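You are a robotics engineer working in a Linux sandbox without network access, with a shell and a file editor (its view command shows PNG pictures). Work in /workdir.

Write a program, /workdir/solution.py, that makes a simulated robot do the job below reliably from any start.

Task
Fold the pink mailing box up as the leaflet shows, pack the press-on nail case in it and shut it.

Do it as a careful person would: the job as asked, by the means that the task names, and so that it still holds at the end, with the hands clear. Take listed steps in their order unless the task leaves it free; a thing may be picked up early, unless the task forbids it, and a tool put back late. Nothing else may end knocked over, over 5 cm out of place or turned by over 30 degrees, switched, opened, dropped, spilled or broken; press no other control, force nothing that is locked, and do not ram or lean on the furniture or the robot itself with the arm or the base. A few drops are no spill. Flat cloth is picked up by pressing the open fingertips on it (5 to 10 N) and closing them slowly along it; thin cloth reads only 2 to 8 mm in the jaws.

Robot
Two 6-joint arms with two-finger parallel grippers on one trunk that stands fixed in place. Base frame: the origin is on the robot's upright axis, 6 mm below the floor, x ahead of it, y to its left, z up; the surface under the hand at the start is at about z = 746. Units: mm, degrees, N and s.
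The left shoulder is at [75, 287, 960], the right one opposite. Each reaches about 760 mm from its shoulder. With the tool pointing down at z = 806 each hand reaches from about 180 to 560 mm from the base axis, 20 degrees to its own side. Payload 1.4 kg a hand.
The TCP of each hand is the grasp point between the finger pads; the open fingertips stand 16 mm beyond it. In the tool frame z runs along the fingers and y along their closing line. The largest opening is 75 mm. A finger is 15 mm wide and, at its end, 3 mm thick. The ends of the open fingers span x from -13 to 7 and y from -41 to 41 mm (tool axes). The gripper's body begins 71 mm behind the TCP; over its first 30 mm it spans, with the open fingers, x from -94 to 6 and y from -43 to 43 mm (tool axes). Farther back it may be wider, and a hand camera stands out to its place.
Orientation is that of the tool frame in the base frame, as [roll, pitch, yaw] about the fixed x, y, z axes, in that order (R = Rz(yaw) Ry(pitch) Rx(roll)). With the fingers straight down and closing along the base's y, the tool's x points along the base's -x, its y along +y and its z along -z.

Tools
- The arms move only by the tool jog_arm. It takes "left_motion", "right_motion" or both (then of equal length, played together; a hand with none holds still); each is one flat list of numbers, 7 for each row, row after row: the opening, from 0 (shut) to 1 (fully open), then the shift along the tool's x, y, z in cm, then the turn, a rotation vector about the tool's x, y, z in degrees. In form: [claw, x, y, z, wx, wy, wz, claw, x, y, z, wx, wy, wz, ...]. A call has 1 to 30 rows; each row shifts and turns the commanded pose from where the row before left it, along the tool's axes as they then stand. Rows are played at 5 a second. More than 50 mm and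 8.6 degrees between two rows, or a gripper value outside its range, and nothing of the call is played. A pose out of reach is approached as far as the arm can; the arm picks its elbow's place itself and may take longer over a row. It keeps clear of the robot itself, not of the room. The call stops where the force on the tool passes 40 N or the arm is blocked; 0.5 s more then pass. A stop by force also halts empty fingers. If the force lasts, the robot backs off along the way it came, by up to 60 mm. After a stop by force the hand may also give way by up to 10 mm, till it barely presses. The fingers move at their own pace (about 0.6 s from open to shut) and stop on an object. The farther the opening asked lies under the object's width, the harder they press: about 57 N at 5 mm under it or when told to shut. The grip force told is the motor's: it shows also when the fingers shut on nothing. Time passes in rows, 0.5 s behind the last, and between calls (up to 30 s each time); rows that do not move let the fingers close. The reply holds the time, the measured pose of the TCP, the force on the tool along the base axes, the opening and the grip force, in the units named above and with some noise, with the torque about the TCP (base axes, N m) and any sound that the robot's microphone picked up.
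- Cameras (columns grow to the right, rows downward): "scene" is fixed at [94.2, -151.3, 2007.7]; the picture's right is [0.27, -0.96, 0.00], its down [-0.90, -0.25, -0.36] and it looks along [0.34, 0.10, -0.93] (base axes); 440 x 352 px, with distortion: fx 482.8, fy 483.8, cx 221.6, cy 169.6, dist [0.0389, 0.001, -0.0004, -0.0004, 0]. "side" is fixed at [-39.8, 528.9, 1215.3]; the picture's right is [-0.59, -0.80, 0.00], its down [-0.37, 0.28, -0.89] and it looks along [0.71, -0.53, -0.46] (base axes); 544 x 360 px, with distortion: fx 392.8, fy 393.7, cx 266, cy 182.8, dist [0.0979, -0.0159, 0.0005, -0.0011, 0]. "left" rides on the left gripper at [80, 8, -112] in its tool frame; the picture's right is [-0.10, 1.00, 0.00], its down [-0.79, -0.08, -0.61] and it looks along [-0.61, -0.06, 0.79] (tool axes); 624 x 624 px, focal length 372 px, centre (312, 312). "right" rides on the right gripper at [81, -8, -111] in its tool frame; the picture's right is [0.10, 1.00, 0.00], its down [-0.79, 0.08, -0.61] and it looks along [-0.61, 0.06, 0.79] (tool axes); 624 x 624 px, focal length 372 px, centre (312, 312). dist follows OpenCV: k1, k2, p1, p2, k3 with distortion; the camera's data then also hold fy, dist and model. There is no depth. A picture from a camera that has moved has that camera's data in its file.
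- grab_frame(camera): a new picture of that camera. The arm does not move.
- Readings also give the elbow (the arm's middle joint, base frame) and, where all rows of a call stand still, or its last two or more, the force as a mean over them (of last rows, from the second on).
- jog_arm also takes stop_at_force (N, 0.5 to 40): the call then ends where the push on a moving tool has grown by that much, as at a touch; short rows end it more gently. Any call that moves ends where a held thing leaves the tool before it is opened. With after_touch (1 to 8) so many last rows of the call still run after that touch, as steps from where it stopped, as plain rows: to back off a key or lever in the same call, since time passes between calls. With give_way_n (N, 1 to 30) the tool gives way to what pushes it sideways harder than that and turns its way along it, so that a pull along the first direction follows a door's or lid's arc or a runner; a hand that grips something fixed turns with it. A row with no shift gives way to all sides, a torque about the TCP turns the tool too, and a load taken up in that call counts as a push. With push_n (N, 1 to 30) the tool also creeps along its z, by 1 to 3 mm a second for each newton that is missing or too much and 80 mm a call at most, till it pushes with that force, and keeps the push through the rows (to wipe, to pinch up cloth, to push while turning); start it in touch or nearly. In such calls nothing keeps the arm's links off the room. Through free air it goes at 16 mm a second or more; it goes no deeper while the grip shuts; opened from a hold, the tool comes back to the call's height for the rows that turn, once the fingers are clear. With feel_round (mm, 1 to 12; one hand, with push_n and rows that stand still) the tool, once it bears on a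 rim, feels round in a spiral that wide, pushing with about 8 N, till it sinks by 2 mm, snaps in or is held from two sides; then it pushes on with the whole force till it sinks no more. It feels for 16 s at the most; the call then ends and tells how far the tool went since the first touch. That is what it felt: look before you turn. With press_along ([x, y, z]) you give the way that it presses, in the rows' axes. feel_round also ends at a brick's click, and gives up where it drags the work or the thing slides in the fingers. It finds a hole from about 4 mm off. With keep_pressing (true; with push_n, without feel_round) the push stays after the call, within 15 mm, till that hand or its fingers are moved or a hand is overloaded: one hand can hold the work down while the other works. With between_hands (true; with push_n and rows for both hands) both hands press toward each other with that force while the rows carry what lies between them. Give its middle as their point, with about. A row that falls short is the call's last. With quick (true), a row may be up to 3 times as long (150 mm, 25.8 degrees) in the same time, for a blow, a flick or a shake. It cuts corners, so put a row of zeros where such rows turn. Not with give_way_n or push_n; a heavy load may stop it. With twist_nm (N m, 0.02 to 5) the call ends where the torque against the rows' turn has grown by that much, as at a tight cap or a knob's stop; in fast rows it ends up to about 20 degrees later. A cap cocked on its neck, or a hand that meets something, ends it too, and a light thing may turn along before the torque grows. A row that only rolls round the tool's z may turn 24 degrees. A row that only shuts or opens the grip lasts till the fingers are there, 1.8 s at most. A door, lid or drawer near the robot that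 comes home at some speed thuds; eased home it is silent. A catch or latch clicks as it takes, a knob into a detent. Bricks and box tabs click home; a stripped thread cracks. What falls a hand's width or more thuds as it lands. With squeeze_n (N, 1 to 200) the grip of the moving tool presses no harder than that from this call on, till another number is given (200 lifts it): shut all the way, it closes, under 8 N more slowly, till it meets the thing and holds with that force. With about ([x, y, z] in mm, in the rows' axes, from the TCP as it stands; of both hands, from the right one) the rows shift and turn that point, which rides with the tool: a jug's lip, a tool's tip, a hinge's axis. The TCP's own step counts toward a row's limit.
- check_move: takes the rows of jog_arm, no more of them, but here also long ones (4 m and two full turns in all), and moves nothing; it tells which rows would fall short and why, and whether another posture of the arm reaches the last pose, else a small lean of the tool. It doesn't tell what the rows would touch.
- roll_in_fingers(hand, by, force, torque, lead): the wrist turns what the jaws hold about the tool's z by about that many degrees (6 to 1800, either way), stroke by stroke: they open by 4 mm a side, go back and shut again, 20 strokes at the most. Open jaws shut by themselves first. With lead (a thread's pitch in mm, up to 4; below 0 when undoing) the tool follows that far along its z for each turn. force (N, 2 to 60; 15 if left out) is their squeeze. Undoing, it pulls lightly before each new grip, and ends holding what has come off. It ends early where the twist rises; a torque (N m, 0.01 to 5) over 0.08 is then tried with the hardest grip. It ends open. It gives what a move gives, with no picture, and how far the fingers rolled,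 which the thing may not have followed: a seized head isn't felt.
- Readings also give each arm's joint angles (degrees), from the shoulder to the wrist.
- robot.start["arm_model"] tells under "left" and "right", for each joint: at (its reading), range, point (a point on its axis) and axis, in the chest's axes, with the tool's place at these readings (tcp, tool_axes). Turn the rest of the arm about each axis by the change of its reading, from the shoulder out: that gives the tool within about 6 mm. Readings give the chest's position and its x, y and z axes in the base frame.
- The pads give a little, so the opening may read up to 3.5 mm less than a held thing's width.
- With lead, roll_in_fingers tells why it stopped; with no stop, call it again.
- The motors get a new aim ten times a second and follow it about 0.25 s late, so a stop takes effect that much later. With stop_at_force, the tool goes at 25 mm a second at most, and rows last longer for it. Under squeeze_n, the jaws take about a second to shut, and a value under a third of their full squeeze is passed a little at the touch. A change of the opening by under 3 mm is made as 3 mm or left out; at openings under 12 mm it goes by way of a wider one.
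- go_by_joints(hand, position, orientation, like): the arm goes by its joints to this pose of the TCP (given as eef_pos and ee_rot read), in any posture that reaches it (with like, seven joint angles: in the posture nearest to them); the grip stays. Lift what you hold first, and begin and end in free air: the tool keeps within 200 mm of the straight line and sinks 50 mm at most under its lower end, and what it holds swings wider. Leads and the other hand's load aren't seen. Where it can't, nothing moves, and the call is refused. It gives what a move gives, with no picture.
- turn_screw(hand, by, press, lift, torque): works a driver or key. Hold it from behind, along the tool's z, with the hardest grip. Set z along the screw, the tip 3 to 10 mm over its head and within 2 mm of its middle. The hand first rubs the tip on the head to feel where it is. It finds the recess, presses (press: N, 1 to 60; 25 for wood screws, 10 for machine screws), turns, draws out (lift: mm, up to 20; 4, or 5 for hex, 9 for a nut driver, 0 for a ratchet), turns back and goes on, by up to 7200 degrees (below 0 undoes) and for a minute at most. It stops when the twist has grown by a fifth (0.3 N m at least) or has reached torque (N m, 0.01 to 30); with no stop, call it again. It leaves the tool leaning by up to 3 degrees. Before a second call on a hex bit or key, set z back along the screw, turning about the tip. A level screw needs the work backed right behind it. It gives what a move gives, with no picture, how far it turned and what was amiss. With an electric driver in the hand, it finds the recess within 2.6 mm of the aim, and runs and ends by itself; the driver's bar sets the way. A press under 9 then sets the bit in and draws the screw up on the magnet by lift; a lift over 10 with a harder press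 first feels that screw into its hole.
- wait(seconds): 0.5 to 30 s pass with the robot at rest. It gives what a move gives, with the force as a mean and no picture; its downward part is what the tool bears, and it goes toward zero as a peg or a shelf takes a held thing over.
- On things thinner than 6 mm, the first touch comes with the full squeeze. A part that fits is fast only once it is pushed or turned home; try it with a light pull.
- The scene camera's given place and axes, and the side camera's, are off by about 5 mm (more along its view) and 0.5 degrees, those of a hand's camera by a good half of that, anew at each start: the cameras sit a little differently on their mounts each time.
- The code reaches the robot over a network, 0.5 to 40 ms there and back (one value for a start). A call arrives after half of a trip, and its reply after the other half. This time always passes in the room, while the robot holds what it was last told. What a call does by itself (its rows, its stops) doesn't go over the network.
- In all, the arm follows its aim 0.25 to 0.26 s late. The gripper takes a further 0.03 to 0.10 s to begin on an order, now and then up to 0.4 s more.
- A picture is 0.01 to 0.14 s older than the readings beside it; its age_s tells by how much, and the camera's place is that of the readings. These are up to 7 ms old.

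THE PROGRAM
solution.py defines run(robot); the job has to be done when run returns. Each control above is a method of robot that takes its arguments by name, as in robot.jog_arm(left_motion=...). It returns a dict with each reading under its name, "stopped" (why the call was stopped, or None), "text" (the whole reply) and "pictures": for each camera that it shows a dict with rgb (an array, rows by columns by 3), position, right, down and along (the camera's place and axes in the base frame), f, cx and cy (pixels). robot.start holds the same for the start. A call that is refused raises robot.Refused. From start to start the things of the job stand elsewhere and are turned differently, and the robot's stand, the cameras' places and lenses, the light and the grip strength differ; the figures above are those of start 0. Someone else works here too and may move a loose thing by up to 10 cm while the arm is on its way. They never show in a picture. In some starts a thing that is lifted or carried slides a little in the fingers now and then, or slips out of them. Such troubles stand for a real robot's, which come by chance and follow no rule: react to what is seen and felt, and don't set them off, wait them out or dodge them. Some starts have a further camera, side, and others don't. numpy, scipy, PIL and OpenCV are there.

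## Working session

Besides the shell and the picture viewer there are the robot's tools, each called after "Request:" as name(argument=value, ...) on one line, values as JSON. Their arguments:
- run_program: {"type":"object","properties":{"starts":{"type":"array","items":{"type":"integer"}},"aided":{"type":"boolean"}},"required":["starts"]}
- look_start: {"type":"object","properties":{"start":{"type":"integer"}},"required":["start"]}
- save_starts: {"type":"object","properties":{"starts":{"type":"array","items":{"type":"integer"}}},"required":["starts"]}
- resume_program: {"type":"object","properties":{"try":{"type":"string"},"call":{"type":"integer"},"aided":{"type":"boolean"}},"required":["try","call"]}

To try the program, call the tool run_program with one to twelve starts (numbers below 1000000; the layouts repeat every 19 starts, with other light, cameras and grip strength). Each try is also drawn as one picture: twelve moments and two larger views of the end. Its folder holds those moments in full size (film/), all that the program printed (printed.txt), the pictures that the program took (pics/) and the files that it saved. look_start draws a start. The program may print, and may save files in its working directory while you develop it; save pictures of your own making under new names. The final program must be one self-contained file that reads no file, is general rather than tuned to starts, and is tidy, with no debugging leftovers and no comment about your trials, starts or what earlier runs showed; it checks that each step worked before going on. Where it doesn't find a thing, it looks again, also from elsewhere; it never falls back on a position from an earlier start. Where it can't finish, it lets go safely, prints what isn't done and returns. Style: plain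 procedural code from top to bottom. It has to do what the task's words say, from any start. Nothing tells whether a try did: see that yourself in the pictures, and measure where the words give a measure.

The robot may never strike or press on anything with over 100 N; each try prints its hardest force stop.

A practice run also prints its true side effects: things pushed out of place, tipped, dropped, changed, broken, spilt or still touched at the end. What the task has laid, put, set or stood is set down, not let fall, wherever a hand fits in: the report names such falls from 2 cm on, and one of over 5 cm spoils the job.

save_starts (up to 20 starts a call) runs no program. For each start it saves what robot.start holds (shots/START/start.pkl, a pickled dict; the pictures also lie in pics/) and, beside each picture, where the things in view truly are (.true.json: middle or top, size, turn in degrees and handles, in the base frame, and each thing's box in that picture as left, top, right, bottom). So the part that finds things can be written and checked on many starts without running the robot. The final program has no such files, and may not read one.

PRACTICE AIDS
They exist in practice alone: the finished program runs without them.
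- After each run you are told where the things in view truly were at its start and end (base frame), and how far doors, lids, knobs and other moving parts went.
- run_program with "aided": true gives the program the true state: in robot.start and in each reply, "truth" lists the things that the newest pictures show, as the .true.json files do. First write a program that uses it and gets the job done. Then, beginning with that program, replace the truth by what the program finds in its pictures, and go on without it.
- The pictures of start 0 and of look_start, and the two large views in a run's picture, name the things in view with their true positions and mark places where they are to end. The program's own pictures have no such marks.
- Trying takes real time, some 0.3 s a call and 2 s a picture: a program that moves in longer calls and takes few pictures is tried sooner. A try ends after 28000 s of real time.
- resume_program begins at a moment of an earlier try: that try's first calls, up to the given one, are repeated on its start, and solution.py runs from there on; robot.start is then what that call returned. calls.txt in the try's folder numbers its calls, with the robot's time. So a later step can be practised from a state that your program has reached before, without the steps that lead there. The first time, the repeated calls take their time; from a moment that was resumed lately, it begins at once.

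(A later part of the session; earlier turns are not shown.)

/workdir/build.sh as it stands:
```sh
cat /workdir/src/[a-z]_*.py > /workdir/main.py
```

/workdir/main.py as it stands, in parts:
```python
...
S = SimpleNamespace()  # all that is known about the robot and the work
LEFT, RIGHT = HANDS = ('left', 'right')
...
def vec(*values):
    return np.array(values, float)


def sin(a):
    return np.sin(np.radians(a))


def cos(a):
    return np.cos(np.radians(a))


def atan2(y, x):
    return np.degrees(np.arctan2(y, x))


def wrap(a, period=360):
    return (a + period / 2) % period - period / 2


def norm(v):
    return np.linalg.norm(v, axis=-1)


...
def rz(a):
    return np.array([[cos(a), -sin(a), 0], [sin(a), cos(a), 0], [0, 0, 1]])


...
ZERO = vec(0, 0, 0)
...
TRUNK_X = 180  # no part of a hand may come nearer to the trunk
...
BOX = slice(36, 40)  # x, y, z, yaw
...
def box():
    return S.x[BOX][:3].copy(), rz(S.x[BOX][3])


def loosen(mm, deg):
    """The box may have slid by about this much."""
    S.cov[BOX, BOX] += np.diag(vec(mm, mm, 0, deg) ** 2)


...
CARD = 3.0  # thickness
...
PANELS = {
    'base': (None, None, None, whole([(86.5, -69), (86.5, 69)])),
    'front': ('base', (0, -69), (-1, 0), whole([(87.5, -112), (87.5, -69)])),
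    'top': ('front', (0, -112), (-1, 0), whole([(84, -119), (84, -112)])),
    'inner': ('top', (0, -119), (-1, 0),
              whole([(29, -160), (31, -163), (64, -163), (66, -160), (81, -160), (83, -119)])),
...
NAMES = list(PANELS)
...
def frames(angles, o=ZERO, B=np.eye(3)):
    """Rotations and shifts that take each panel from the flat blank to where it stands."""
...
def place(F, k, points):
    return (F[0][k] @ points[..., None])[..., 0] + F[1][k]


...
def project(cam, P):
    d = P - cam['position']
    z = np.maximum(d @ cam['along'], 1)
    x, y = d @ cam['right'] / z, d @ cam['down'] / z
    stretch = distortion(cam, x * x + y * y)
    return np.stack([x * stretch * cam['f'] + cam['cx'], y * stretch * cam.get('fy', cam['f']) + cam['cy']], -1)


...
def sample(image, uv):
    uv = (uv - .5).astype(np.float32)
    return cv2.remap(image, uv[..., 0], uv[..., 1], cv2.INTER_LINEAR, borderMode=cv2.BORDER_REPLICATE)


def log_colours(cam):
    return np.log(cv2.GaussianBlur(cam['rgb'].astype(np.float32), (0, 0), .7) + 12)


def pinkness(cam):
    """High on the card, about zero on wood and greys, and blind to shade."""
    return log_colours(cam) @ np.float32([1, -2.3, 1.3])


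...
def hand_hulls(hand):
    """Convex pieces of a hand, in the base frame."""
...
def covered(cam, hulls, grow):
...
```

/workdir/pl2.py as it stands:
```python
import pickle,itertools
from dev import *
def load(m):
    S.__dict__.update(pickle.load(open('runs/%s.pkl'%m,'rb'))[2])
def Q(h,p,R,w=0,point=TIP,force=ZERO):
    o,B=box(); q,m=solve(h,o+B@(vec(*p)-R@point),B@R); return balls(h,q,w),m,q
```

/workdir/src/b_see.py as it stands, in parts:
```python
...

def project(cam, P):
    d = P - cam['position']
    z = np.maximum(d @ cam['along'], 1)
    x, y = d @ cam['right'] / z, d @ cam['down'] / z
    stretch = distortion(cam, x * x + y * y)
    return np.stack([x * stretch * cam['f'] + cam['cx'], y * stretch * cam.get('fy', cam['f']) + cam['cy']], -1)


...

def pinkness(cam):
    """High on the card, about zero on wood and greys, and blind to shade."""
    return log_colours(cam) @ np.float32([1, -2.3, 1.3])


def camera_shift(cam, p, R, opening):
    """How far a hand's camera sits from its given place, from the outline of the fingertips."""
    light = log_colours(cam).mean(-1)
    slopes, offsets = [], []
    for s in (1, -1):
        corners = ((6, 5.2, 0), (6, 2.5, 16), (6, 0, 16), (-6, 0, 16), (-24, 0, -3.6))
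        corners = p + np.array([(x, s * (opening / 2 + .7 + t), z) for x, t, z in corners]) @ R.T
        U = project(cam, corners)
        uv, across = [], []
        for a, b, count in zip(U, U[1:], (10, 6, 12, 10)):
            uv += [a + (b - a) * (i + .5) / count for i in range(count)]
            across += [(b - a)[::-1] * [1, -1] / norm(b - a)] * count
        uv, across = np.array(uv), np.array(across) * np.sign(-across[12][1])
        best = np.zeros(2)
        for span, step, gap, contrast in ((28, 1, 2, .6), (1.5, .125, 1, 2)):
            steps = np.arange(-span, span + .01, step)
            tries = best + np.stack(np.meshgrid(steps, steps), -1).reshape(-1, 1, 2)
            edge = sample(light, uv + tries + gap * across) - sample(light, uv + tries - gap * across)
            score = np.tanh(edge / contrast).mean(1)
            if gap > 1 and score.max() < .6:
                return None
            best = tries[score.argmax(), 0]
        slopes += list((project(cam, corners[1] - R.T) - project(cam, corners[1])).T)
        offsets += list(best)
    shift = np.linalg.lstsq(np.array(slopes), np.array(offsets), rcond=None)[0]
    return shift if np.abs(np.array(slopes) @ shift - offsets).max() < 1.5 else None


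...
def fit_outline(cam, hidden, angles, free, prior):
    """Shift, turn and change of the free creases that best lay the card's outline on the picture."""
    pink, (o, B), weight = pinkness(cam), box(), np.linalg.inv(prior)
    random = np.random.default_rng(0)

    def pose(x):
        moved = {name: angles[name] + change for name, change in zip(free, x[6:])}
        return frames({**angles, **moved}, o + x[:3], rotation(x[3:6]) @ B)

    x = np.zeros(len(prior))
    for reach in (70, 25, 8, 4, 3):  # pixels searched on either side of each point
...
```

View /workdir/tmp/a.png

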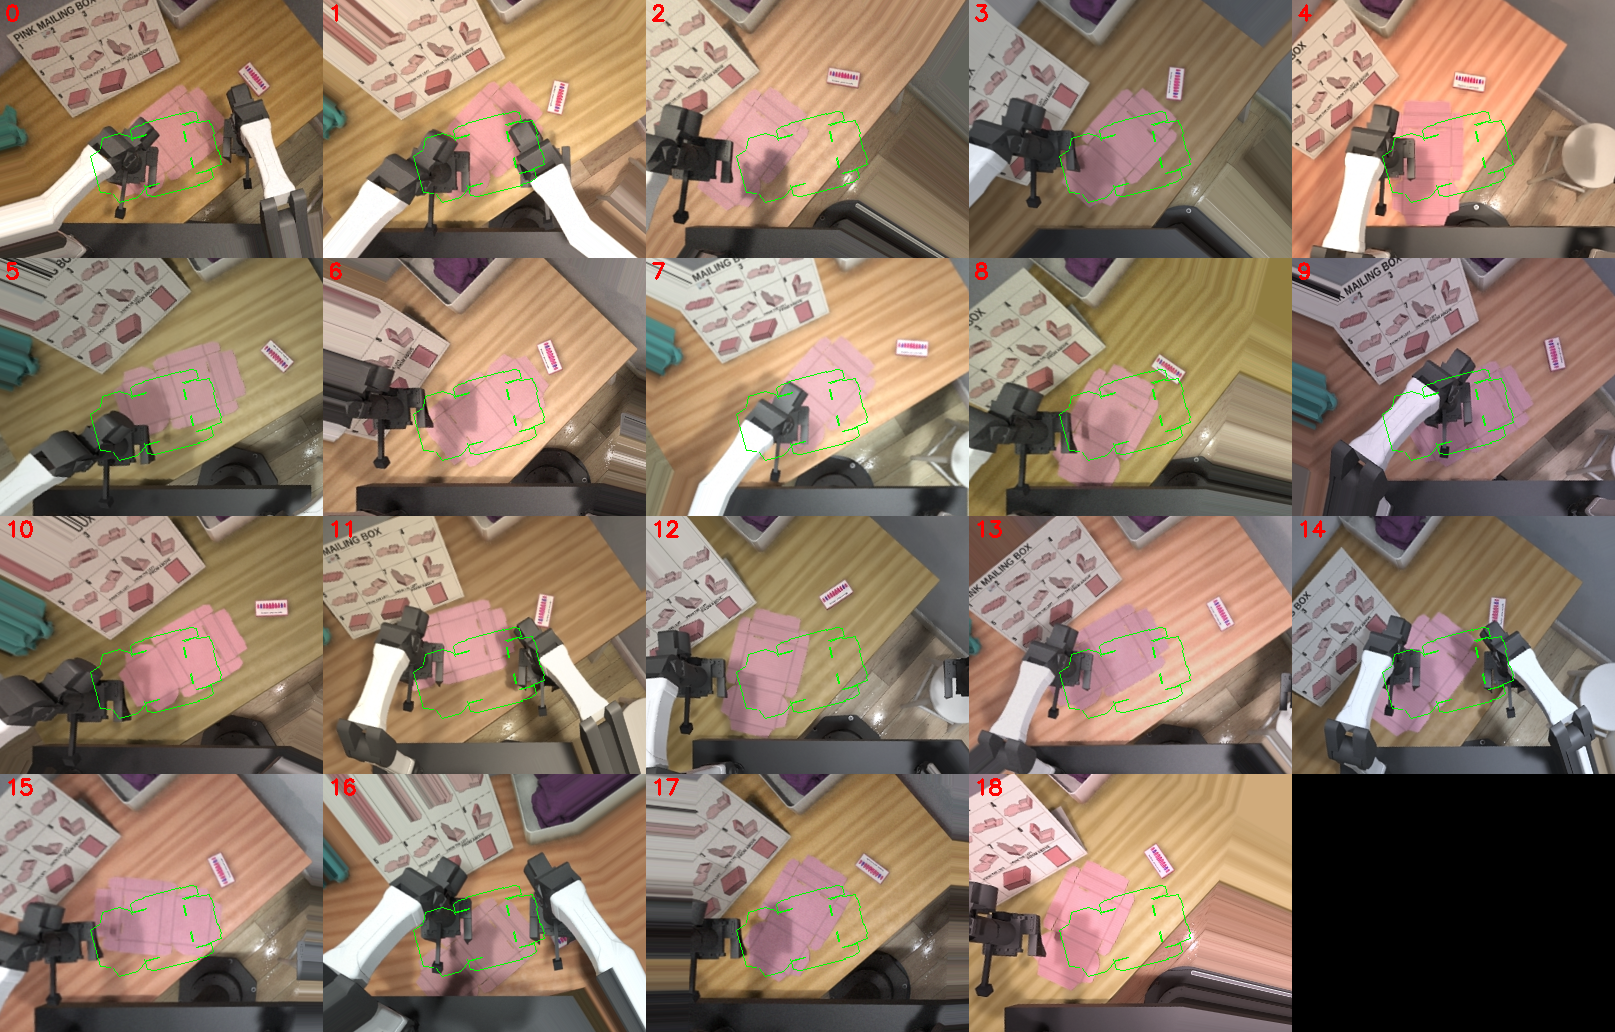

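Request:
save_starts(starts=[19,20,21,22,23,24,25,26,27,28,29,30,31,32,33,34,35,36,37,38])

```text
shots/19: start.pkl, pics/000_scene.true.json, pics/000_right.true.json, pics/000_left.true.json, pics/000_side.true.json
shots/20: start.pkl, pics/000_scene.true.json, pics/000_right.true.json, pics/000_left.true.json, pics/000_side.true.json
shots/21: start.pkl, pics/000_scene.true.json, pics/000_right.true.json, pics/000_left.true.json, pics/000_side.true.json
shots/22: start.pkl, pics/000_scene.true.json, pics/000_right.true.json, pics/000_left.true.json, pics/000_side.true.json
shots/23: start.pkl, pics/000_scene.true.json, pics/000_right.true.json, pics/000_left.true.json, pics/000_side.true.json
shots/24: start.pkl, pics/000_scene.true.json, pics/000_right.true.json, pics/000_left.true.json, pics/000_side.true.json
shots/25: start.pkl, pics/000_scene.true.json, pics/000_right.true.json, pics/000_left.true.json, pics/000_side.true.json
shots/26: start.pkl, pics/000_scene.true.json, pics/000_right.true.json, pics/000_left.true.json, pics/000_side.true.json
shots/27: start.pkl, pics/000_scene.true.json, pics/000_right.true.json, pics/000_left.true.json, pics/000_side.true.json
shots/28: start.pkl, pics/000_scene.true.json, pics/000_right.true.json, pics/000_left.true.json, pics/000_side.true.json
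shots/29: start.pkl, pics/000_scene.true.json, pics/000_right.true.json, pics/000_left.true.json, pics/000_side.true.json
shots/30: start.pkl, pics/000_scene.true.json, pics/000_right.true.json, pics/000_left.true.json, pics/000_side.true.json
shots/31: start.pkl, pics/000_scene.true.json, pics/000_right.true.json, pics/000_left.true.json, pics/000_side.true.json
shots/32: start.pkl, pics/000_scene.true.json, pics/000_right.true.json, pics/000_left.true.json, pics/000_side.true.json
shots/33: start.pkl, pics/000_scene.true.json, pics/000_right.true.json, pics/000_left.true.json, pics/000_side.true.json
shots/34: start.pkl, pics/000_scene.true.json, pics/000_right.true.json, pics/000_left.true.json, pics/000_side.true.json
shots/35: start.pkl, pics/000_scene.true.json, pics/000_right.true.json, pics/000_left.true.json, pics/000_side.true.json
shots/36: start.pkl, pics/000_scene.true.json, pics/000_right.true.json, pics/000_left.true.json, pics/000_side.true.json
shots/37: start.pkl, pics/000_scene.true.json, pics/000_right.true.json, pics/000_left.true.json, pics/000_side.true.json
shots/38: start.pkl, pics/000_scene.true.json, pics/000_right.true.json, pics/000_left.true.json, pics/000_side.true.json
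```

```bash
cd /workdir && cat > t7.py <<'E'
import json,glob
from pl2 import *
import rect
load('051_start9/case')
fs=sorted(glob.glob('runs/051_start9/pics/*right.png')); print([f[-13:] for f in fs])
print(json.load(open(fs[1].replace('.png','.json'))).keys())
ims=[]
for f in ['runs/049_start9/pics/500_right.png']+fs[1:4]:
    cam={k:np.array(v) if isinstance(v,list) else v for k,v in json.load(open(f.replace('.png','.json'))).items()}
    X,Y=np.meshgrid(np.arange(-100,100,.5)+610,np.arange(-100,100,.5)-240)
    ims.append(sample(cv2.imread(f),project(cam,np.stack([X,Y,X*0+742],-1))))
cv2.imwrite('tmp/a.png',np.hstack(ims))
E
python3 t7.py
```

```text
['500_right.png', '533_right.png', '535_right.png', '537_right.png', '540_right.png', '542_right.png', '548_right.png', '550_right.png', '563_right.png']
dict_keys(['position', 'right', 'down', 'along', 'f', 'cx', 'cy', 'age_s'])
```

View /workdir/tmp/a.png

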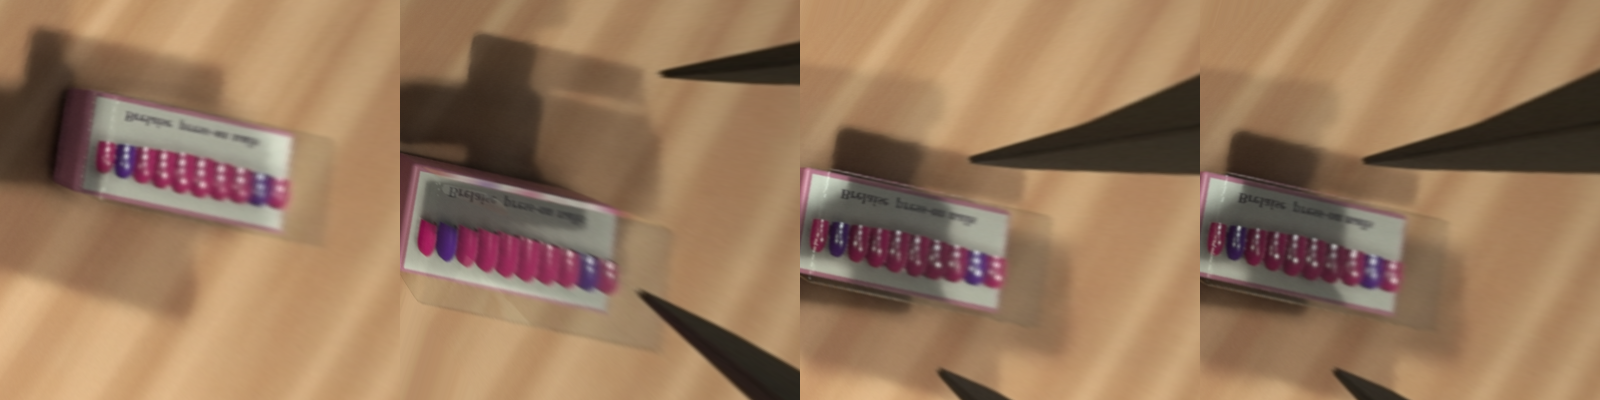

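```bash
cd /workdir && cat > sh.py <<'E'
import json,glob
from pl2 import *
def shot(n):
    st=pickle.load(open('shots/%d/start.pkl'%n,'rb')); cam={k:np.array(v) if isinstance(v,(list,tuple)) else v for k,v in st['pictures']['scene'].items()}
    T={t['name']:t for t in json.load(open(glob.glob('shots/%d/pics/*scene*.true.json'%n)[0]))['things']}
    S.reply=st; S.angle={n:0. for n in NAMES[1:]}; S.x=np.r_[ARM_MEAN,ARM_MEAN,450,50,740,0]
    yaw=[38.4,46.3,53.2,47.6,89.1,16.9,-141.7,48,61.1,30.1,30.3,15.9,76.3,29.7,52.7,174.3,40.4,58.9,64.3][n%19]
    return cam,np.r_[T['pink mailing box']['centre'],yaw],np.r_[T['press-on nail case']['centre'],T['press-on nail case']['yaw']]
E
cat > t7.py <<'E'
from sh import *
ims=[]
X,Y=np.meshgrid(np.arange(950,50,-4.5),np.arange(650,-480,-4.5),indexing='ij')
for n in (2,4,7,9,16,18,21,23,31,33,35,37):
    cam,b,c=shot(n); uv=project(cam,np.stack([X,Y,X*0+740],-1))
    L=log_colours(cam); p=sample(pinkness(cam),uv); w=sample(L[...,0]-L[...,2],uv)
    g=lambda a:cv2.cvtColor(np.clip(a*255,0,255).astype(np.uint8),cv2.COLOR_GRAY2BGR)
    ims.append(np.hstack([sample(cam['rgb'],uv)[...,::-1],g((p+.3)/1.3),g(w+.1)]))
cv2.imwrite('tmp/a.png',np.vstack([np.hstack(ims[i:i+2]) for i in range(0,12,2)]))
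E
python3 t7.py
```

```text
(no output)
```

View /workdir/tmp/a.png

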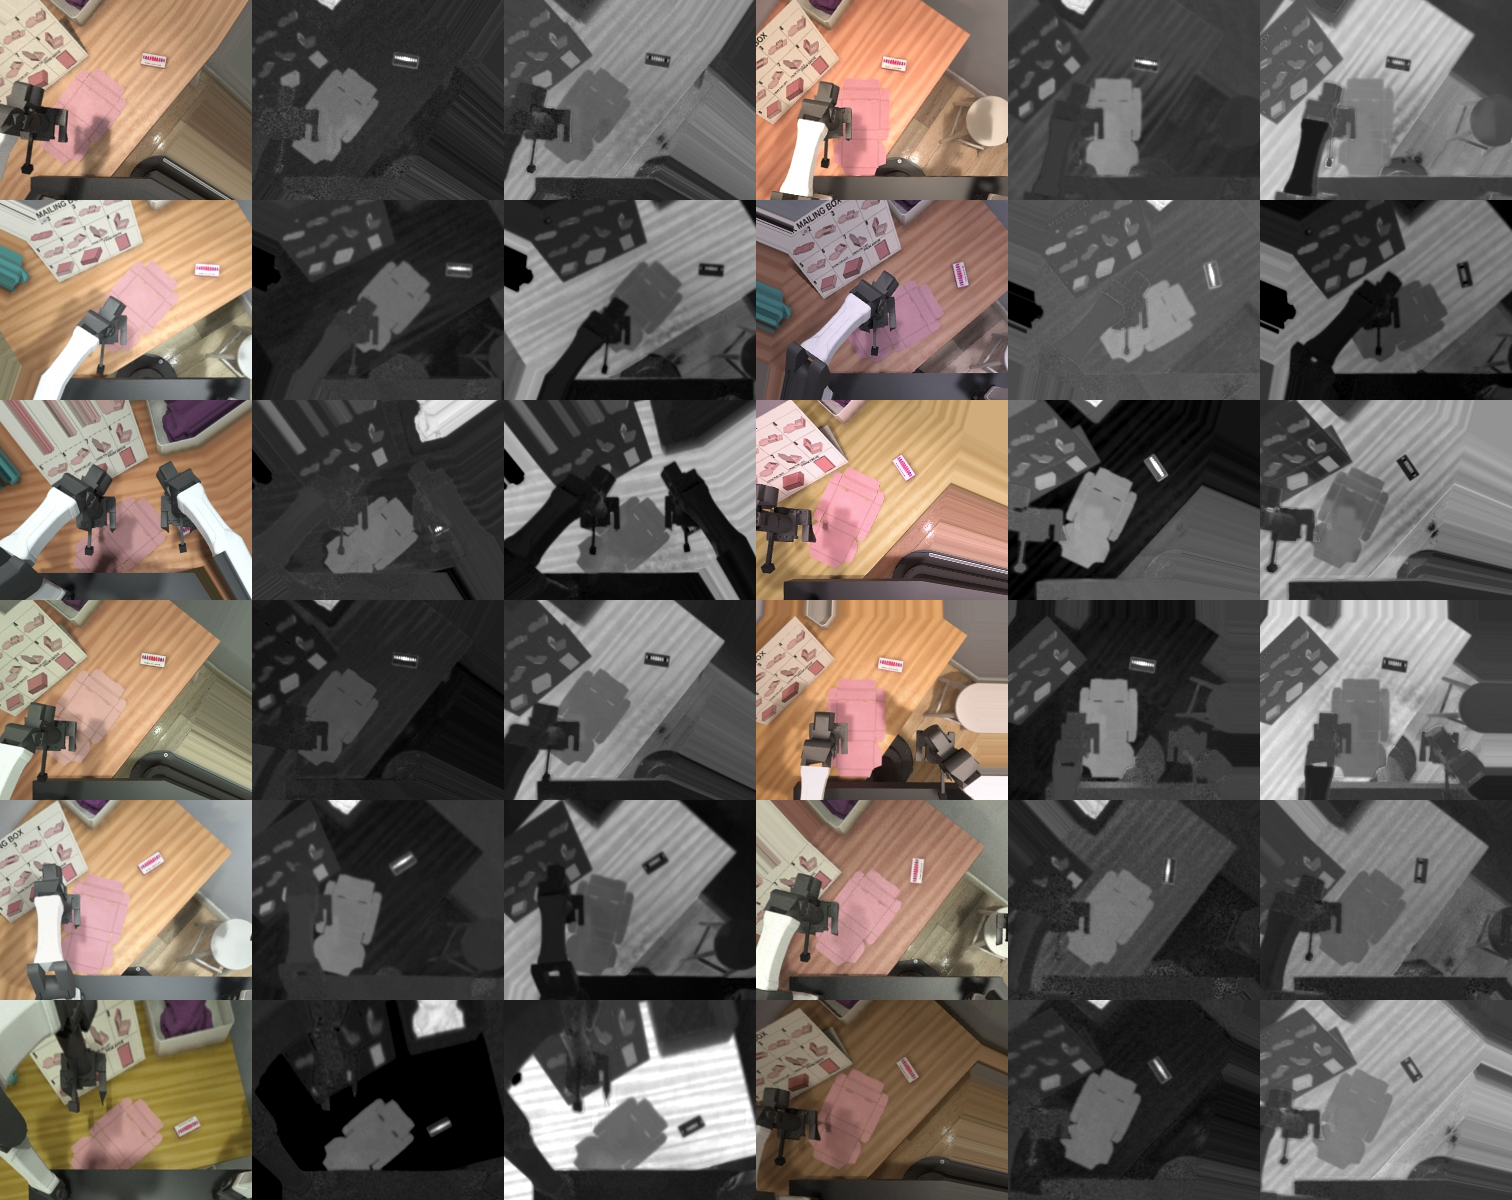

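```bash
cd /workdir && cat > src/b_search.py <<'E'
E
rm src/b_search.py; mv src/c_move.py src/d_move.py
cat > src/c_find.py <<'E'


# ---------------------------------------------------------------- searching the table

WORKSPACE = vec(480, 30), 480  # middle and half width of the part of the table that the hands get to
CASE = vec(112, 54, 22)


def top_view(cam, height, middle, half, mm):
    """A level grid (columns along x, rows along y) with its pinkness, warmth and visibility."""
    steps = np.arange(-half, half + .1, mm)
    P = np.stack(np.meshgrid(middle[0] + steps, middle[1] + steps, box()[0][2] + height), -1)[:, :, 0]
    uv = project(cam, P)
    seen = ((uv > 2) & (uv < vec(*cam['rgb'].shape[1::-1]) - 2)).all(-1)
    seen &= sample(covered(cam, hand_hulls(LEFT) + hand_hulls(RIGHT), 3), uv) == 0
    return P, sample(pinkness(cam), uv), sample(log_colours(cam) @ np.float32([1, 0, -1]), uv), seen


def panel_hulls(F):
    return [place(F, k, np.array([(*corner, CARD / 2) for corner in PANELS[name][3]])) for k, name in enumerate(NAMES)]


def find_box(cam, middle, half):
    """Lay the card's silhouette, as it is folded now, on the pink in a picture taken from afar."""
    P, pink, _, seen = top_view(cam, 0, middle, half, 4)
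    if seen.sum() < 1000:
        return False
    pink = pink - np.percentile(pinkness(cam), 70)
    card = np.float32((np.interp(pink, (0, .2, .55, .75), (0, 1, 1, 0)) - .5) * seen)
    sight = vec(*middle, P[0, 0, 2]) - cam['position']
    found = []
    for yaw in range(-180, 180, 2):
        shape = np.zeros((151, 151), np.float32)
        for hull in panel_hulls(frames(S.angle, ZERO, rz(yaw))):
            flat = (hull - hull[:, 2:] * sight / sight[2])[:, :2]
            cv2.fillPoly(shape, [np.rint(2 * flat + 600).astype(np.int32)], 1, shift=3)
        _, score, _, (u, v) = cv2.minMaxLoc(cv2.filter2D(card, -1, shape / shape.sum(), borderType=cv2.BORDER_CONSTANT))
        found.append((score, *P[v, u, :2], yaw))
    score, x, y, yaw = max(found)
    S.dev.score = score  #dev
    if score < .1:
        return False
    S.x[BOX] = x, y, S.x[BOX][2], yaw
    loosen(15, 3)
    return True


def find_case(cam, middle, half):
    """Middle and heading of the case: a band of nails, far pinker than the pale card beside it."""
    P, pink, warm, seen = top_view(cam, 13, middle, half, 2)
    layers, size = np.dstack([pink.clip(-.3, 1.2), warm]) * seen[..., None], len(P)

    def best_at(yaw):
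        turn = cv2.getRotationMatrix2D((size // 2, size // 2), float(yaw), 1)
        turned = cv2.warpAffine(layers, turn, (size, size))
        parts = cv2.blur(turned, (15, 7))

        def part(x, y, layer=0):
            return np.roll(parts[..., layer], (-y // 2, -x // 2), (0, 1))

        band = {x: (part(x, 2) + part(x, 10)) / 2 for x in (-32, 0, 32)}
        contrasts = [band[x] - part(x, y) for x in band for y in (-14, 26)]
        contrasts += [band[x] - part(2 * x, 6) for x in (-32, 32)]
        contrasts += [(part(x, -36, 1) - part(x, -16, 1) + .2).clip(None, .6) for x in (-36, 36)]
        _, score, _, uv = cv2.minMaxLoc(np.minimum(2 * np.min(contrasts, 0), .3) + np.mean(contrasts, 0))
        return (score, *(P[0, 0, :2] + 2 * cv2.invertAffineTransform(turn) @ [*uv, 1]), yaw)

    rough = max(map(best_at, range(0, 360, 10)))[-1]
    score, *pose = max(map(best_at, range(rough - 6, rough + 7)))
    S.dev.score = score  #dev
    return vec(*pose) if score > .55 else None


def find_edges(cam):
    """The table's front edge and the foot of what stands behind the card, each as (normal, offset).

    Bare table is warmer in colour than what lies beyond them; the normals point to the bare table.
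    """
    P, pink, warm, seen = top_view(cam, 0, HOME[:2], 420, 4)
    o, B = box()
    card = sample(covered(cam, panel_hulls(frames(S.angle, o, B)), 6), project(cam, P))
    seen &= (card == 0) & (P[..., 0] > TRUNK_X + 50)
    xy, warm, middle = P[seen][:, :2], warm[seen], (o + B @ [0, 56, 0])[:2]

    def sharpest(headings):
        found = []
        for heading in headings:
            normal = vec(cos(heading), sin(heading))
            row = ((middle - xy) @ normal / 4).astype(int).clip(0, 150)
            count = np.convolve(np.bincount(row, minlength=151), np.ones(4), 'valid')
            mean = np.convolve(np.bincount(row, warm, 151), np.ones(4), 'valid') / (count + 1e-9)
            step = ((mean[:-4] - mean[4:]) * np.minimum(count[:-4], count[4:]))[25:-1]
            found.append((step.max(), heading, middle @ normal - 4 * (step.argmax() + 29)))
        return max(found)[1:]

    front = sharpest(range(-80, 81))
    return [(vec(cos(heading), sin(heading)), offset)
            for heading, offset in (front, sharpest(range(front[0] + 155, front[0] + 206)))]
E
cat > /tmp/p.py <<'E'
s=open('/workdir/src/c_find.py').read()
s=s.replace("CASE = vec","HOME = vec(410, 50, 15)  # x, y and yaw of the box at which both hands reach all its parts\nCASE = vec")
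open('/workdir/src/c_find.py','w').write(s)
E
python3 /tmp/p.py; sh build.sh
cat > t7.py <<'E'
from sh import *
import time
S.dev=Dev(); ims=[]
X,Y=np.meshgrid(np.arange(950,50,-5),np.arange(650,-480,-5),indexing='ij')
for n in range(39):
    cam,b,c=shot(n); S.cov=np.eye(40); t=time.time()
    ok=find_box(cam,*WORKSPACE); s1=S.dev.score; e=S.x[BOX]-b; e[3]=wrap(e[3])
    k=find_case(cam,*WORKSPACE); s2=S.dev.score
    E=find_edges(cam)
    cam2=dict(cam); cam2['rgb']=cam['rgb'].copy(); u,v=project(cam,c[:3]).astype(int); cam2['rgb'][v-28:v+28,u-28:u+28]=128; find_case(cam2,*WORKSPACE)
    print(n,'%.2f'%s1,e[[0,1,3]].round(),'| %.2f (%.2f)'%(s2,S.dev.score),None if k is None else np.r_[k[:2]-c[:2],wrap(k[2]-c[3])].round(),'|',*['%.0f %.0f'%(atan2(*a[::-1]),d) for a,d in E])
    im=sample(cam['rgb'],project(cam,np.stack([X,Y,X*0+740],-1)))[...,::-1].copy()
    for a,d in E: im[abs(X*a[0]+Y*a[1]-d)<3]=(0,255,0)
    ims.append(im)
ims+=[ims[0]*0]*3
cv2.imwrite('tmp/a.png',np.vstack([np.hstack(ims[i:i+7]) for i in range(0,42,7)])); print(time.time()-t)
E
python3 t7.py
```

```text
0 0.26 [ 0.  7. -0.] | 1.03 (0.82) [-1.  3.  0.] | 39 135 -153 -660
1 0.27 [ 5. -2. -0.] | 0.97 (0.78) [ 6. -2.  0.] | 8 244 -149 -648
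2 0.39 [ 2. -1. -1.] | 0.95 (0.80) [-3. -5. -1.] | 51 206 -141 -704
3 0.45 [-5.  2.  0.] | 0.97 (0.68) [-8.  4.  0.] | 53 97 -122 -540
4 0.39 [-1. -6.  1.] | 0.90 (0.85) [-1. -5.  0.] | 56 183 -136 -684
5 0.45 [ 5.  2. -1.] | 0.91 (0.70) [ 8. -2.  0.] | 30 171 -137 -598
6 0.46 [ 9.  2. -0.] | 1.00 (0.43) [ 8.  1. -1.] | 47 102 -120 -511
7 0.29 [-9.  9.  0.] | 0.87 (0.56) [-9. 10.  1.] | 31 224 -155 -690
8 0.43 [-4. -2. -1.] | 0.94 (0.53) [-4. -3.  0.] | 52 105 -141 -605
9 0.32 [  2. -10.  -0.] | 0.86 (0.72) [ 3. -7. -1.] | 40 102 -146 -609
10 0.47 [-8. -1. -0.] | 0.99 (0.76) [-6. -5. -1.] | 32 136 -143 -575
11 0.29 [-17.   0.   0.] | 0.85 (0.75) [-17.   4.   0.] | 35 219 -157 -687
12 0.44 [10. -2. -0.] | 0.98 (0.89) [10. -1.  0.] | 48 204 -142 -681
13 0.35 [-11.  10.   0.] | 0.86 (0.51) [-9. 11.  2.] | 30 309 -139 -626
14 0.33 [-21.  10.  -1.] | 0.82 (0.57) [-10.   8.   0.] | 53 138 -125 -647
15 0.48 [ 8.  9. -0.] | 0.83 (0.83) [ 316.  276. -100.] | 42 184 -135 -672
16 0.36 [ 5. -2. -0.] | 0.54 (0.54) None | 72 -51 -129 -530
17 0.47 [16. -7. -1.] | 0.99 (0.57) [14. -7. -1.] | 42 144 -131 -588
18 0.42 [-6.  5. -0.] | 1.04 (0.86) [-3.  3.  1.] | 44 288 -150 -699
19 0.39 [-4.  3. -0.] | 1.14 (0.82) [ 0. -2.  0.] | 40 121 -136 -552
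20 0.35 [-7. -2. -0.] | 0.75 (0.74) [-6. -3.  0.] | 7 279 -150 -633
21 0.28 [-2. -1.  1.] | 0.92 (0.73) [-2. -2.  1.] | 52 203 -140 -702
22 0.37 [-5. 10.  0.] | 0.85 (0.63) [-3. 12.  0.] | 54 91 -120 -537
23 0.38 [-5. 10.  1.] | 0.93 (0.59) [-3.  9.  0.] | 55 210 -136 -696
24 0.44 [ 1.  2. -1.] | 0.88 (0.81) [6. 3. 1.] | 30 172 -138 -604
25 0.39 [-3.  2. -2.] | 0.74 (0.39) [-8. -1. -1.] | 45 109 -123 -524
26 0.45 [-5.  1.  0.] | 0.74 (0.44) [-8.  4.  0.] | 3 248 -156 -693
27 0.47 [0. 2. 1.] | 0.95 (0.36) [ 3. -0.  0.] | 52 108 -142 -614
28 0.30 [ 2. -6. -0.] | 0.97 (0.64) [12. -0.  1.] | 39 109 -146 -611
29 0.39 [ 8. -1.  2.] | 1.11 (0.69) [10. -6.  0.] | 32 147 -142 -581
30 0.39 [-1.  8.  0.] | 0.87 (0.39) [2. 7. 0.] | 35 232 -159 -704
31 0.43 [ -2. -10.  -0.] | 0.96 (0.96) [252. 212.   0.] | 48 186 -109 -472
32 0.34 [-3.  2.  0.] | 0.97 (0.88) [ 0. -4.  1.] | 36 176 -142 -643
33 0.42 [3. 6. 1.] | 0.82 (0.82) [277. 306. -45.] | 53 143 -136 -627
34 0.45 [ 8.  9. -0.] | 0.84 (0.79) [10.  7.  1.] | 47 131 -134 -671
35 0.36 [-3. 14.  2.] | 0.88 (0.57) [-3. 16.  0.] | 39 205 -164 -643
36 0.46 [ 4. -3. -1.] | 0.97 (0.50) [ 6. -5. -1.] | 42 138 -131 -583
37 0.45 [-10. -15.  -0.] | 0.84 (0.84) [289. 259.  56.] | 2 242 -153 -681
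38 0.43 [-4. 15. -0.] | 0.98 (0.77) [ 1. 10.  0.] | 39 132 -153 -668
3.0635998249053955
```

View /workdir/tmp/a.png

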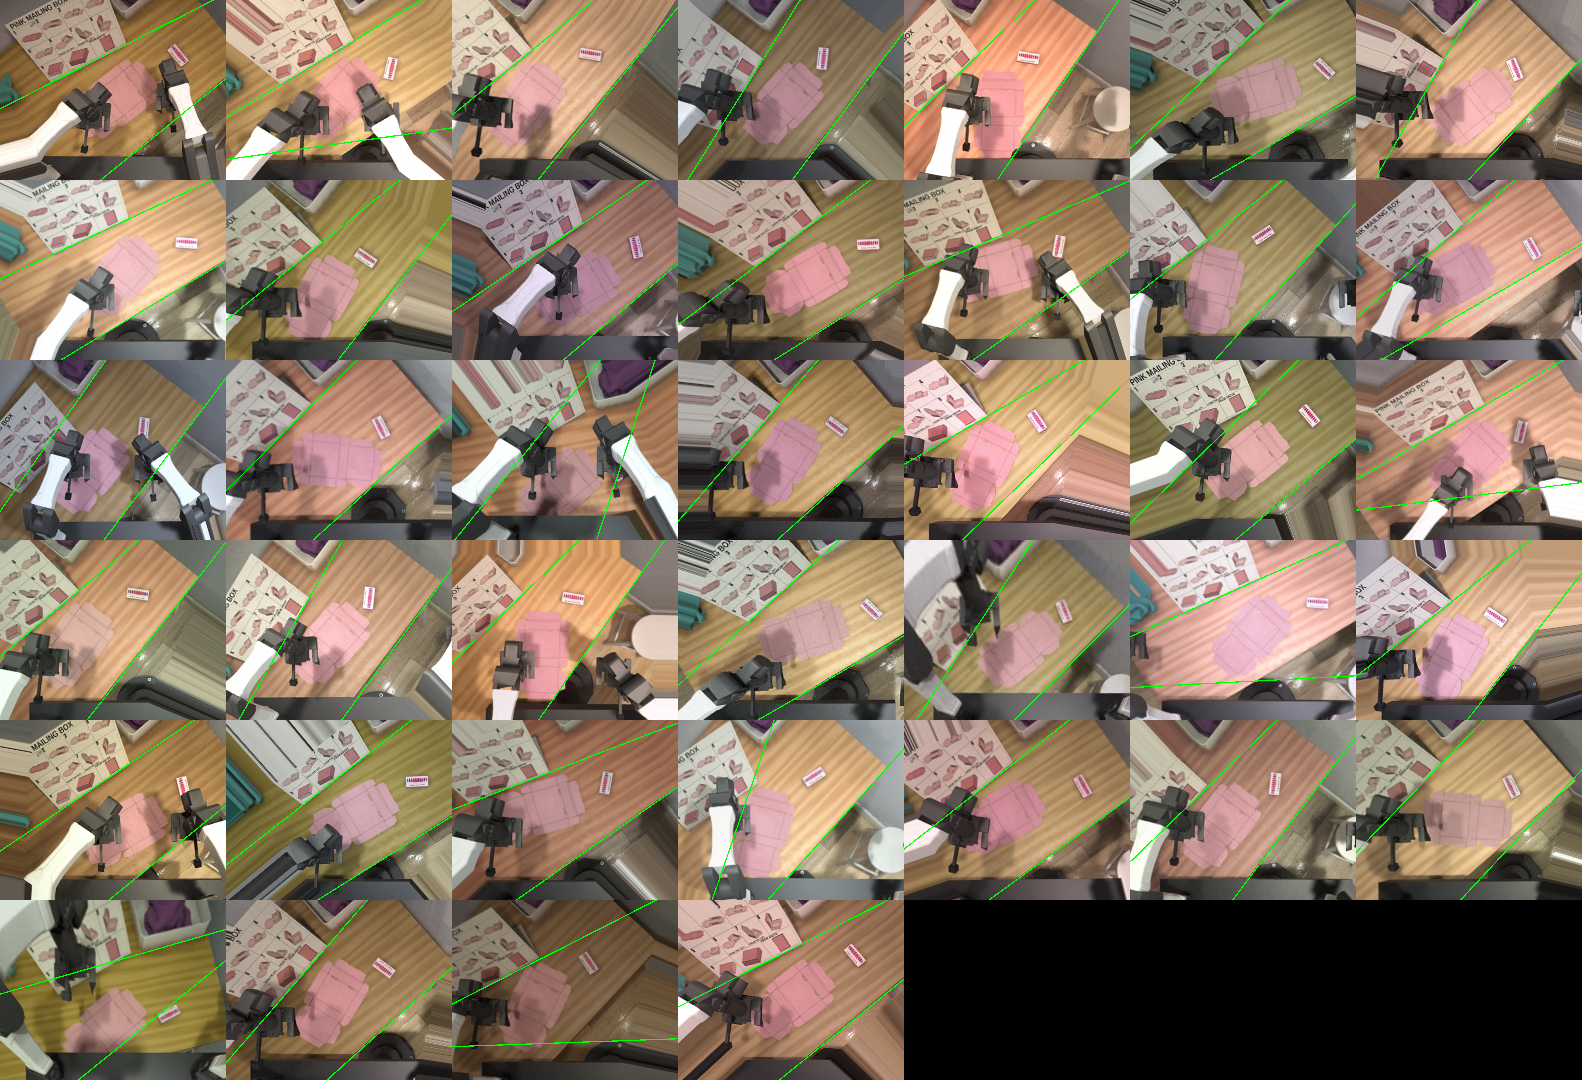

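```bash
cd /workdir && python3 - <<'E'
s=open('src/c_find.py').read()
s=s[:s.index('def find_case')]
s=s.replace("with its pinkness, warmth and visibility","with its colours and where it is in view")
s=s.replace("return P, sample(pinkness(cam), uv), sample(log_colours(cam) @ np.float32([1, 0, -1]), uv), seen","return P, sample(log_colours(cam), uv), seen")
s=s.replace("P, pink, _, seen = top_view","P, colours, seen = top_view").replace("pink = pink - np.percentile(pinkness(cam), 70)","pink = colours @ PINK - np.percentile(log_colours(cam) @ PINK, 70)")
s+='''def find_case(cam, middle, half, floor=0):
    """Middle and heading of the case: a bright band of nails, far pinker than the pale card beside it."""
    P, colours, seen = top_view(cam, floor + 13, middle, half, 2)
    layers, size = np.dstack([(colours @ PINK).clip(-.3, 1.2), colours @ WARM, colours[..., 0], seen]), len(P)

    def best_at(yaw):
        turn = cv2.getRotationMatrix2D((size // 2, size // 2), float(yaw), 1)
        pink, warm, red, shown = cv2.split(cv2.blur(cv2.warpAffine(layers, turn, (size, size)), (15, 7)))

        def part(layer, x, y):
            return np.roll(layer, (-y // 2, -x // 2), (0, 1))

        band = {x: (part(pink, x, 2) + part(pink, x, 10)) / 2 + part(shown, x, 6) - 1 for x in (-32, 0, 32)}
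        contrasts = [band[x] - part(pink, x, y) for x in band for y in (-14, 26)]
        contrasts += [band[x] - part(pink, 2 * x, 6) for x in (-32, 32)]
        contrasts += [(part(warm, x, -36) - part(warm, x, -16) + .2).clip(None, .6) for x in (-36, 36)]
        dark = (np.maximum(part(red, 0, -14), part(red, 0, 26)) - part(red, 0, 6) - .3).clip(0, .5)
        _, score, _, uv = cv2.minMaxLoc(np.minimum(2 * np.min(contrasts, 0), .3) + np.mean(contrasts, 0) - dark)
        return (score, *(P[0, 0, :2] + 2 * cv2.invertAffineTransform(turn) @ [*uv, 1]), yaw)

    rough = max(map(best_at, range(0, 360, 10)))[-1]
    score, *pose = max(map(best_at, range(rough - 6, rough + 7)))
    S.dev.score = score  #dev
    return vec(*pose) if score > .6 else None


def find_edges(cam):
    """The table's front edge and the foot of what stands behind the card, as (inward normal, offset)."""
    P, colours, seen = top_view(cam, 0, HOME[:2], 420, 4)
    corners = np.concatenate(panel_hulls(frames(S.angle, *box())))[:, :2]
    seen &= (P[..., 0] > TRUNK_X + 50) & (cv2.erode(colours[..., 0], np.ones((5, 5))) > np.median(colours[seen][:, 0]) - .7)
    slopes = np.stack(np.gradient(np.dstack([colours @ WARM, colours @ PINK, colours.mean(-1)]), axis=(1, 0)), -1)[seen]
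    slopes = slopes / np.maximum(norm(slopes), .08)[..., None]

    def sharpest(headings, strength):
        found = []
        for heading in headings:
            normal = vec(cos(heading), sin(heading))
            start = (corners @ normal).min() + 20
            row = ((start - P[seen][:, :2] @ normal) / 4).astype(int).clip(0, 90)
            sums = np.array([np.convolve(np.bincount(row, s, 91)[1:-1], (-1, -1, 0, 1, 2, 1, 0, -1, -1), 'same')
                             for s in (slopes @ normal).T])
            step = strength(sums.T)
            found.append((step.max(), heading, start - 4 * step.argmax() - 6))
        return max(found)[1:]

    back = sharpest(range(100, 261), lambda sums: sums[:, 0])
    front = sharpest(range(back[0] - 202, back[0] - 157), norm)
    return [(vec(cos(heading), sin(heading)), offset) for heading, offset in (front, back)]
'''
open('src/c_find.py','w').write(s)
s=open('src/b_see.py').read()
a=s.index('def pinkness'); b=s.index('def camera_shift')
s=s[:a]+s[b:]
s=s.replace("pinkness(cam), box()","log_colours(cam) @ PINK, box()")
s=s.replace("def project(cam, P):","""# Weights on log colours, both blind to shade: pink is about zero on wood and greys, warm is high on wood
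PINK, WARM = np.float32([1, -2.3, 1.3]), np.float32([1, 0, -1])


def project(cam, P):""")
open('src/b_see.py','w').write(s)
E
sh build.sh; python3 t7.py | cut -d'|' -f2- | paste - - | column -t -s$'\t'
```

```text
bash: column: command not found
```

View /workdir/tmp/a.png

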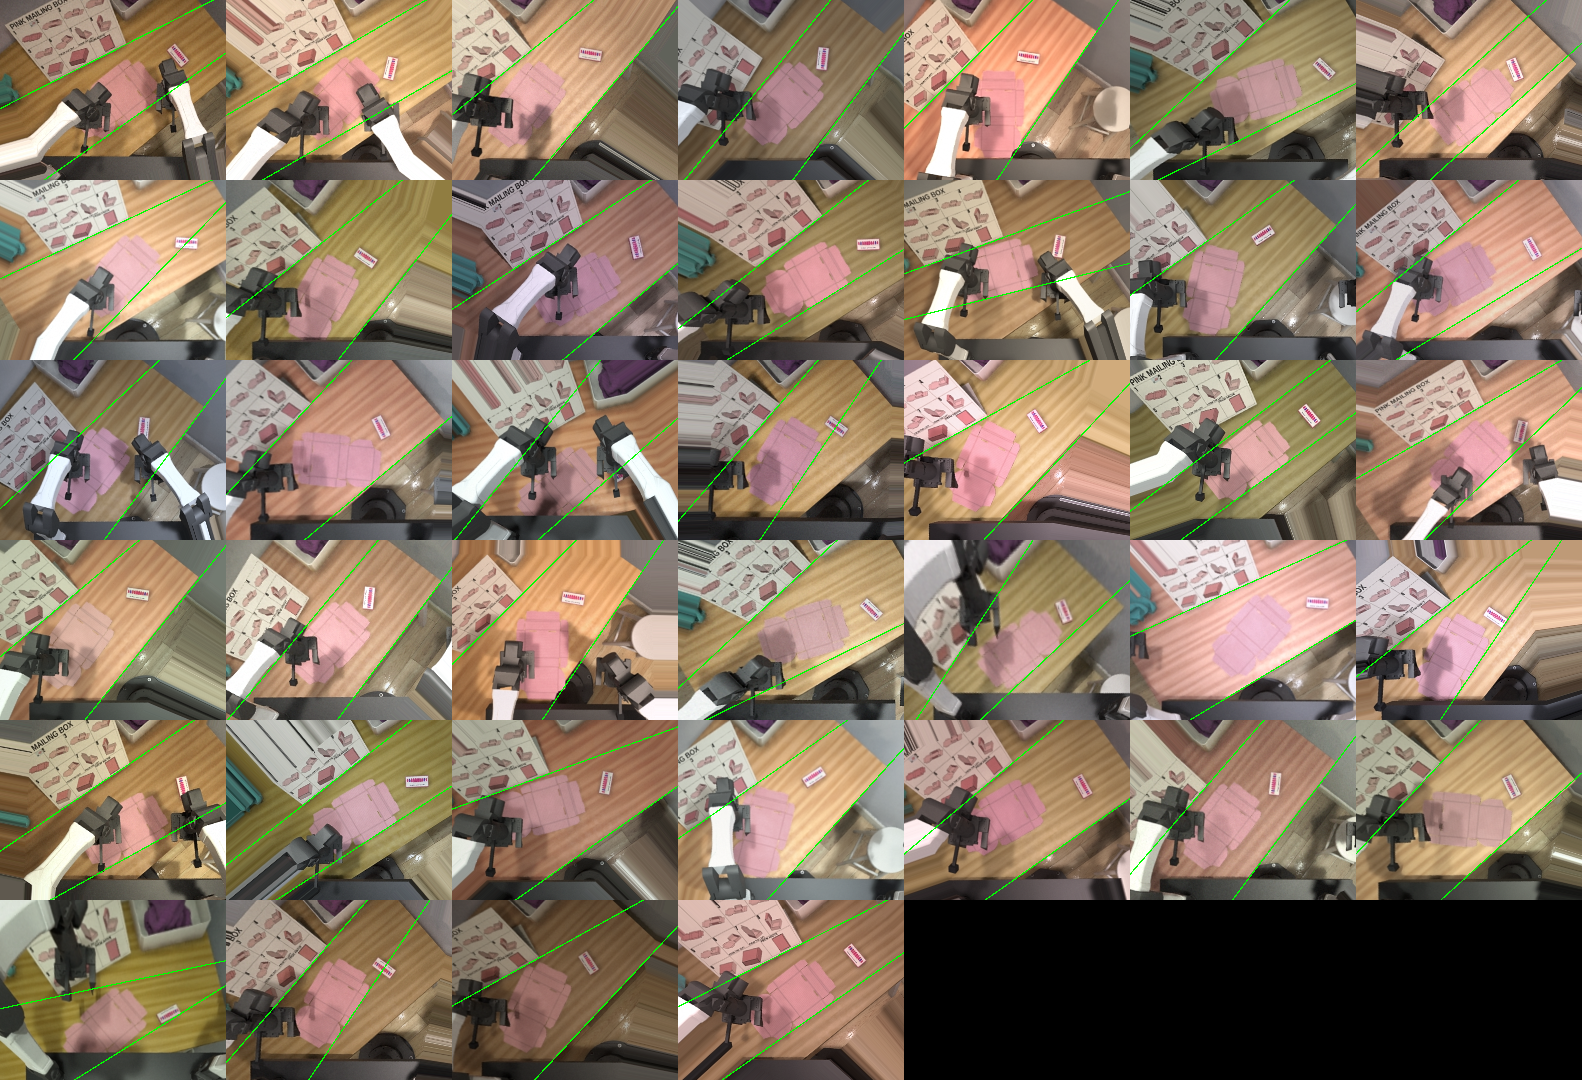

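```bash
cd /workdir && python3 - <<'E'
s=open('src/c_find.py').read()
s=s.replace('''    corners = np.concatenate(panel_hulls(frames(S.angle, *box())))[:, :2]
''','''    card = panel_hulls(frames(S.angle, *box()))
    corners = np.concatenate(card)[:, :2]
    seen &= sample(covered(cam, card, 7), project(cam, P)) == 0
''')
open('src/c_find.py','w').write(s)
E
sh build.sh; python3 t7.py | cut -d'|' -f2- > tmp/o.txt; paste <(head -19 tmp/o.txt | nl -v0 -w2) <(tail -n +20 tmp/o.txt)
```

```text
 0	 1.03 (0.83) [-1.  3.  0.] | 39 137 -153 -661	 1.14 (0.83) [ 0. -2.  0.] | 40 118 -153 -655
 1	 0.97 (0.78) [ 6. -2.  0.] | 31 248 -150 -651	 0.75 (0.74) [-6. -3.  0.] | 31 237 -150 -636
 2	 0.95 (0.82) [-3. -5. -1.] | 50 225 -141 -705	 0.92 (0.71) [-2. -2.  1.] | 51 210 -140 -701
 3	 0.97 (0.66) [-8.  4.  0.] | 53 95 -122 -541	 0.85 (0.63) [-3. 12.  0.] | 53 109 -121 -541
 4	 0.90 (0.85) [-1. -5.  0.] | 56 185 -135 -681	 0.93 (0.57) [-3.  9.  0.] | 56 196 -135 -694
 5	 0.91 (0.70) [ 8. -2.  0.] | 26 271 -137 -598	 0.88 (0.81) [6. 3. 1.] | 27 210 -137 -599
 6	 1.00 (0.47) [ 8.  1. -1.] | 45 126 -125 -540	 0.74 (0.39) [-8. -1. -1.] | 45 114 -123 -525
 7	 0.87 (0.56) [-9. 10.  1.] | 31 227 -155 -691	 0.74 (0.41) [-8.  4.  0.] | 31 227 -156 -695
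 8	 0.94 (0.55) [-4. -3.  0.] | 52 105 -142 -609	 0.95 (0.36) [ 3. -0.  0.] | 49 145 -142 -612
 9	 0.86 (0.70) [ 3. -7. -1.] | 40 104 -147 -612	 0.97 (0.67) [12. -0.  1.] | 43 87 -146 -610
10	 0.99 (0.76) [-6. -5. -1.] | 32 136 -142 -566	 1.11 (0.52) [10. -6.  0.] | 31 156 -142 -579
11	 0.85 (0.76) [-17.   4.   0.] | 35 225 -158 -757	 0.87 (0.39) [2. 7. 0.] | 35 235 -158 -707
12	 0.98 (0.75) [10. -1.  0.] | 48 203 -145 -682	 0.96 (0.96) [255. 212.   1.] | -92 -395 100 -345
13	 0.86 (0.51) [-9. 11.  2.] | 31 278 -141 -638	 0.97 (0.85) [ 0. -4.  1.] | 35 184 -140 -635
14	 0.82 (0.54) [-10.   8.   0.] | 53 136 -126 -654	 0.82 (0.70) [1. 1. 0.] | 53 143 -131 -611
15	 0.83 (0.83) [ 316.  276. -100.] | 41 197 -133 -666	 0.84 (0.78) [10.  7.  1.] | 42 192 -133 -670
16	 0.37 (0.37) None | 61 22 -129 -529	 0.88 (0.55) [-3. 16.  0.] | 32 193 -169 -508
17	 0.99 (0.57) [14. -7. -1.] | 40 159 -131 -588	 0.97 (0.50) [ 6. -5. -1.] | 40 149 -131 -583
18	 1.04 (0.86) [-3.  3.  1.] | 47 221 -150 -702	 0.84 (0.84) [289. 259.  56.] | 47 212 -151 -685
	 0.98 (0.73) [ 1. 10.  0.] | 39 131 -153 -669
	3.615278482437134
```

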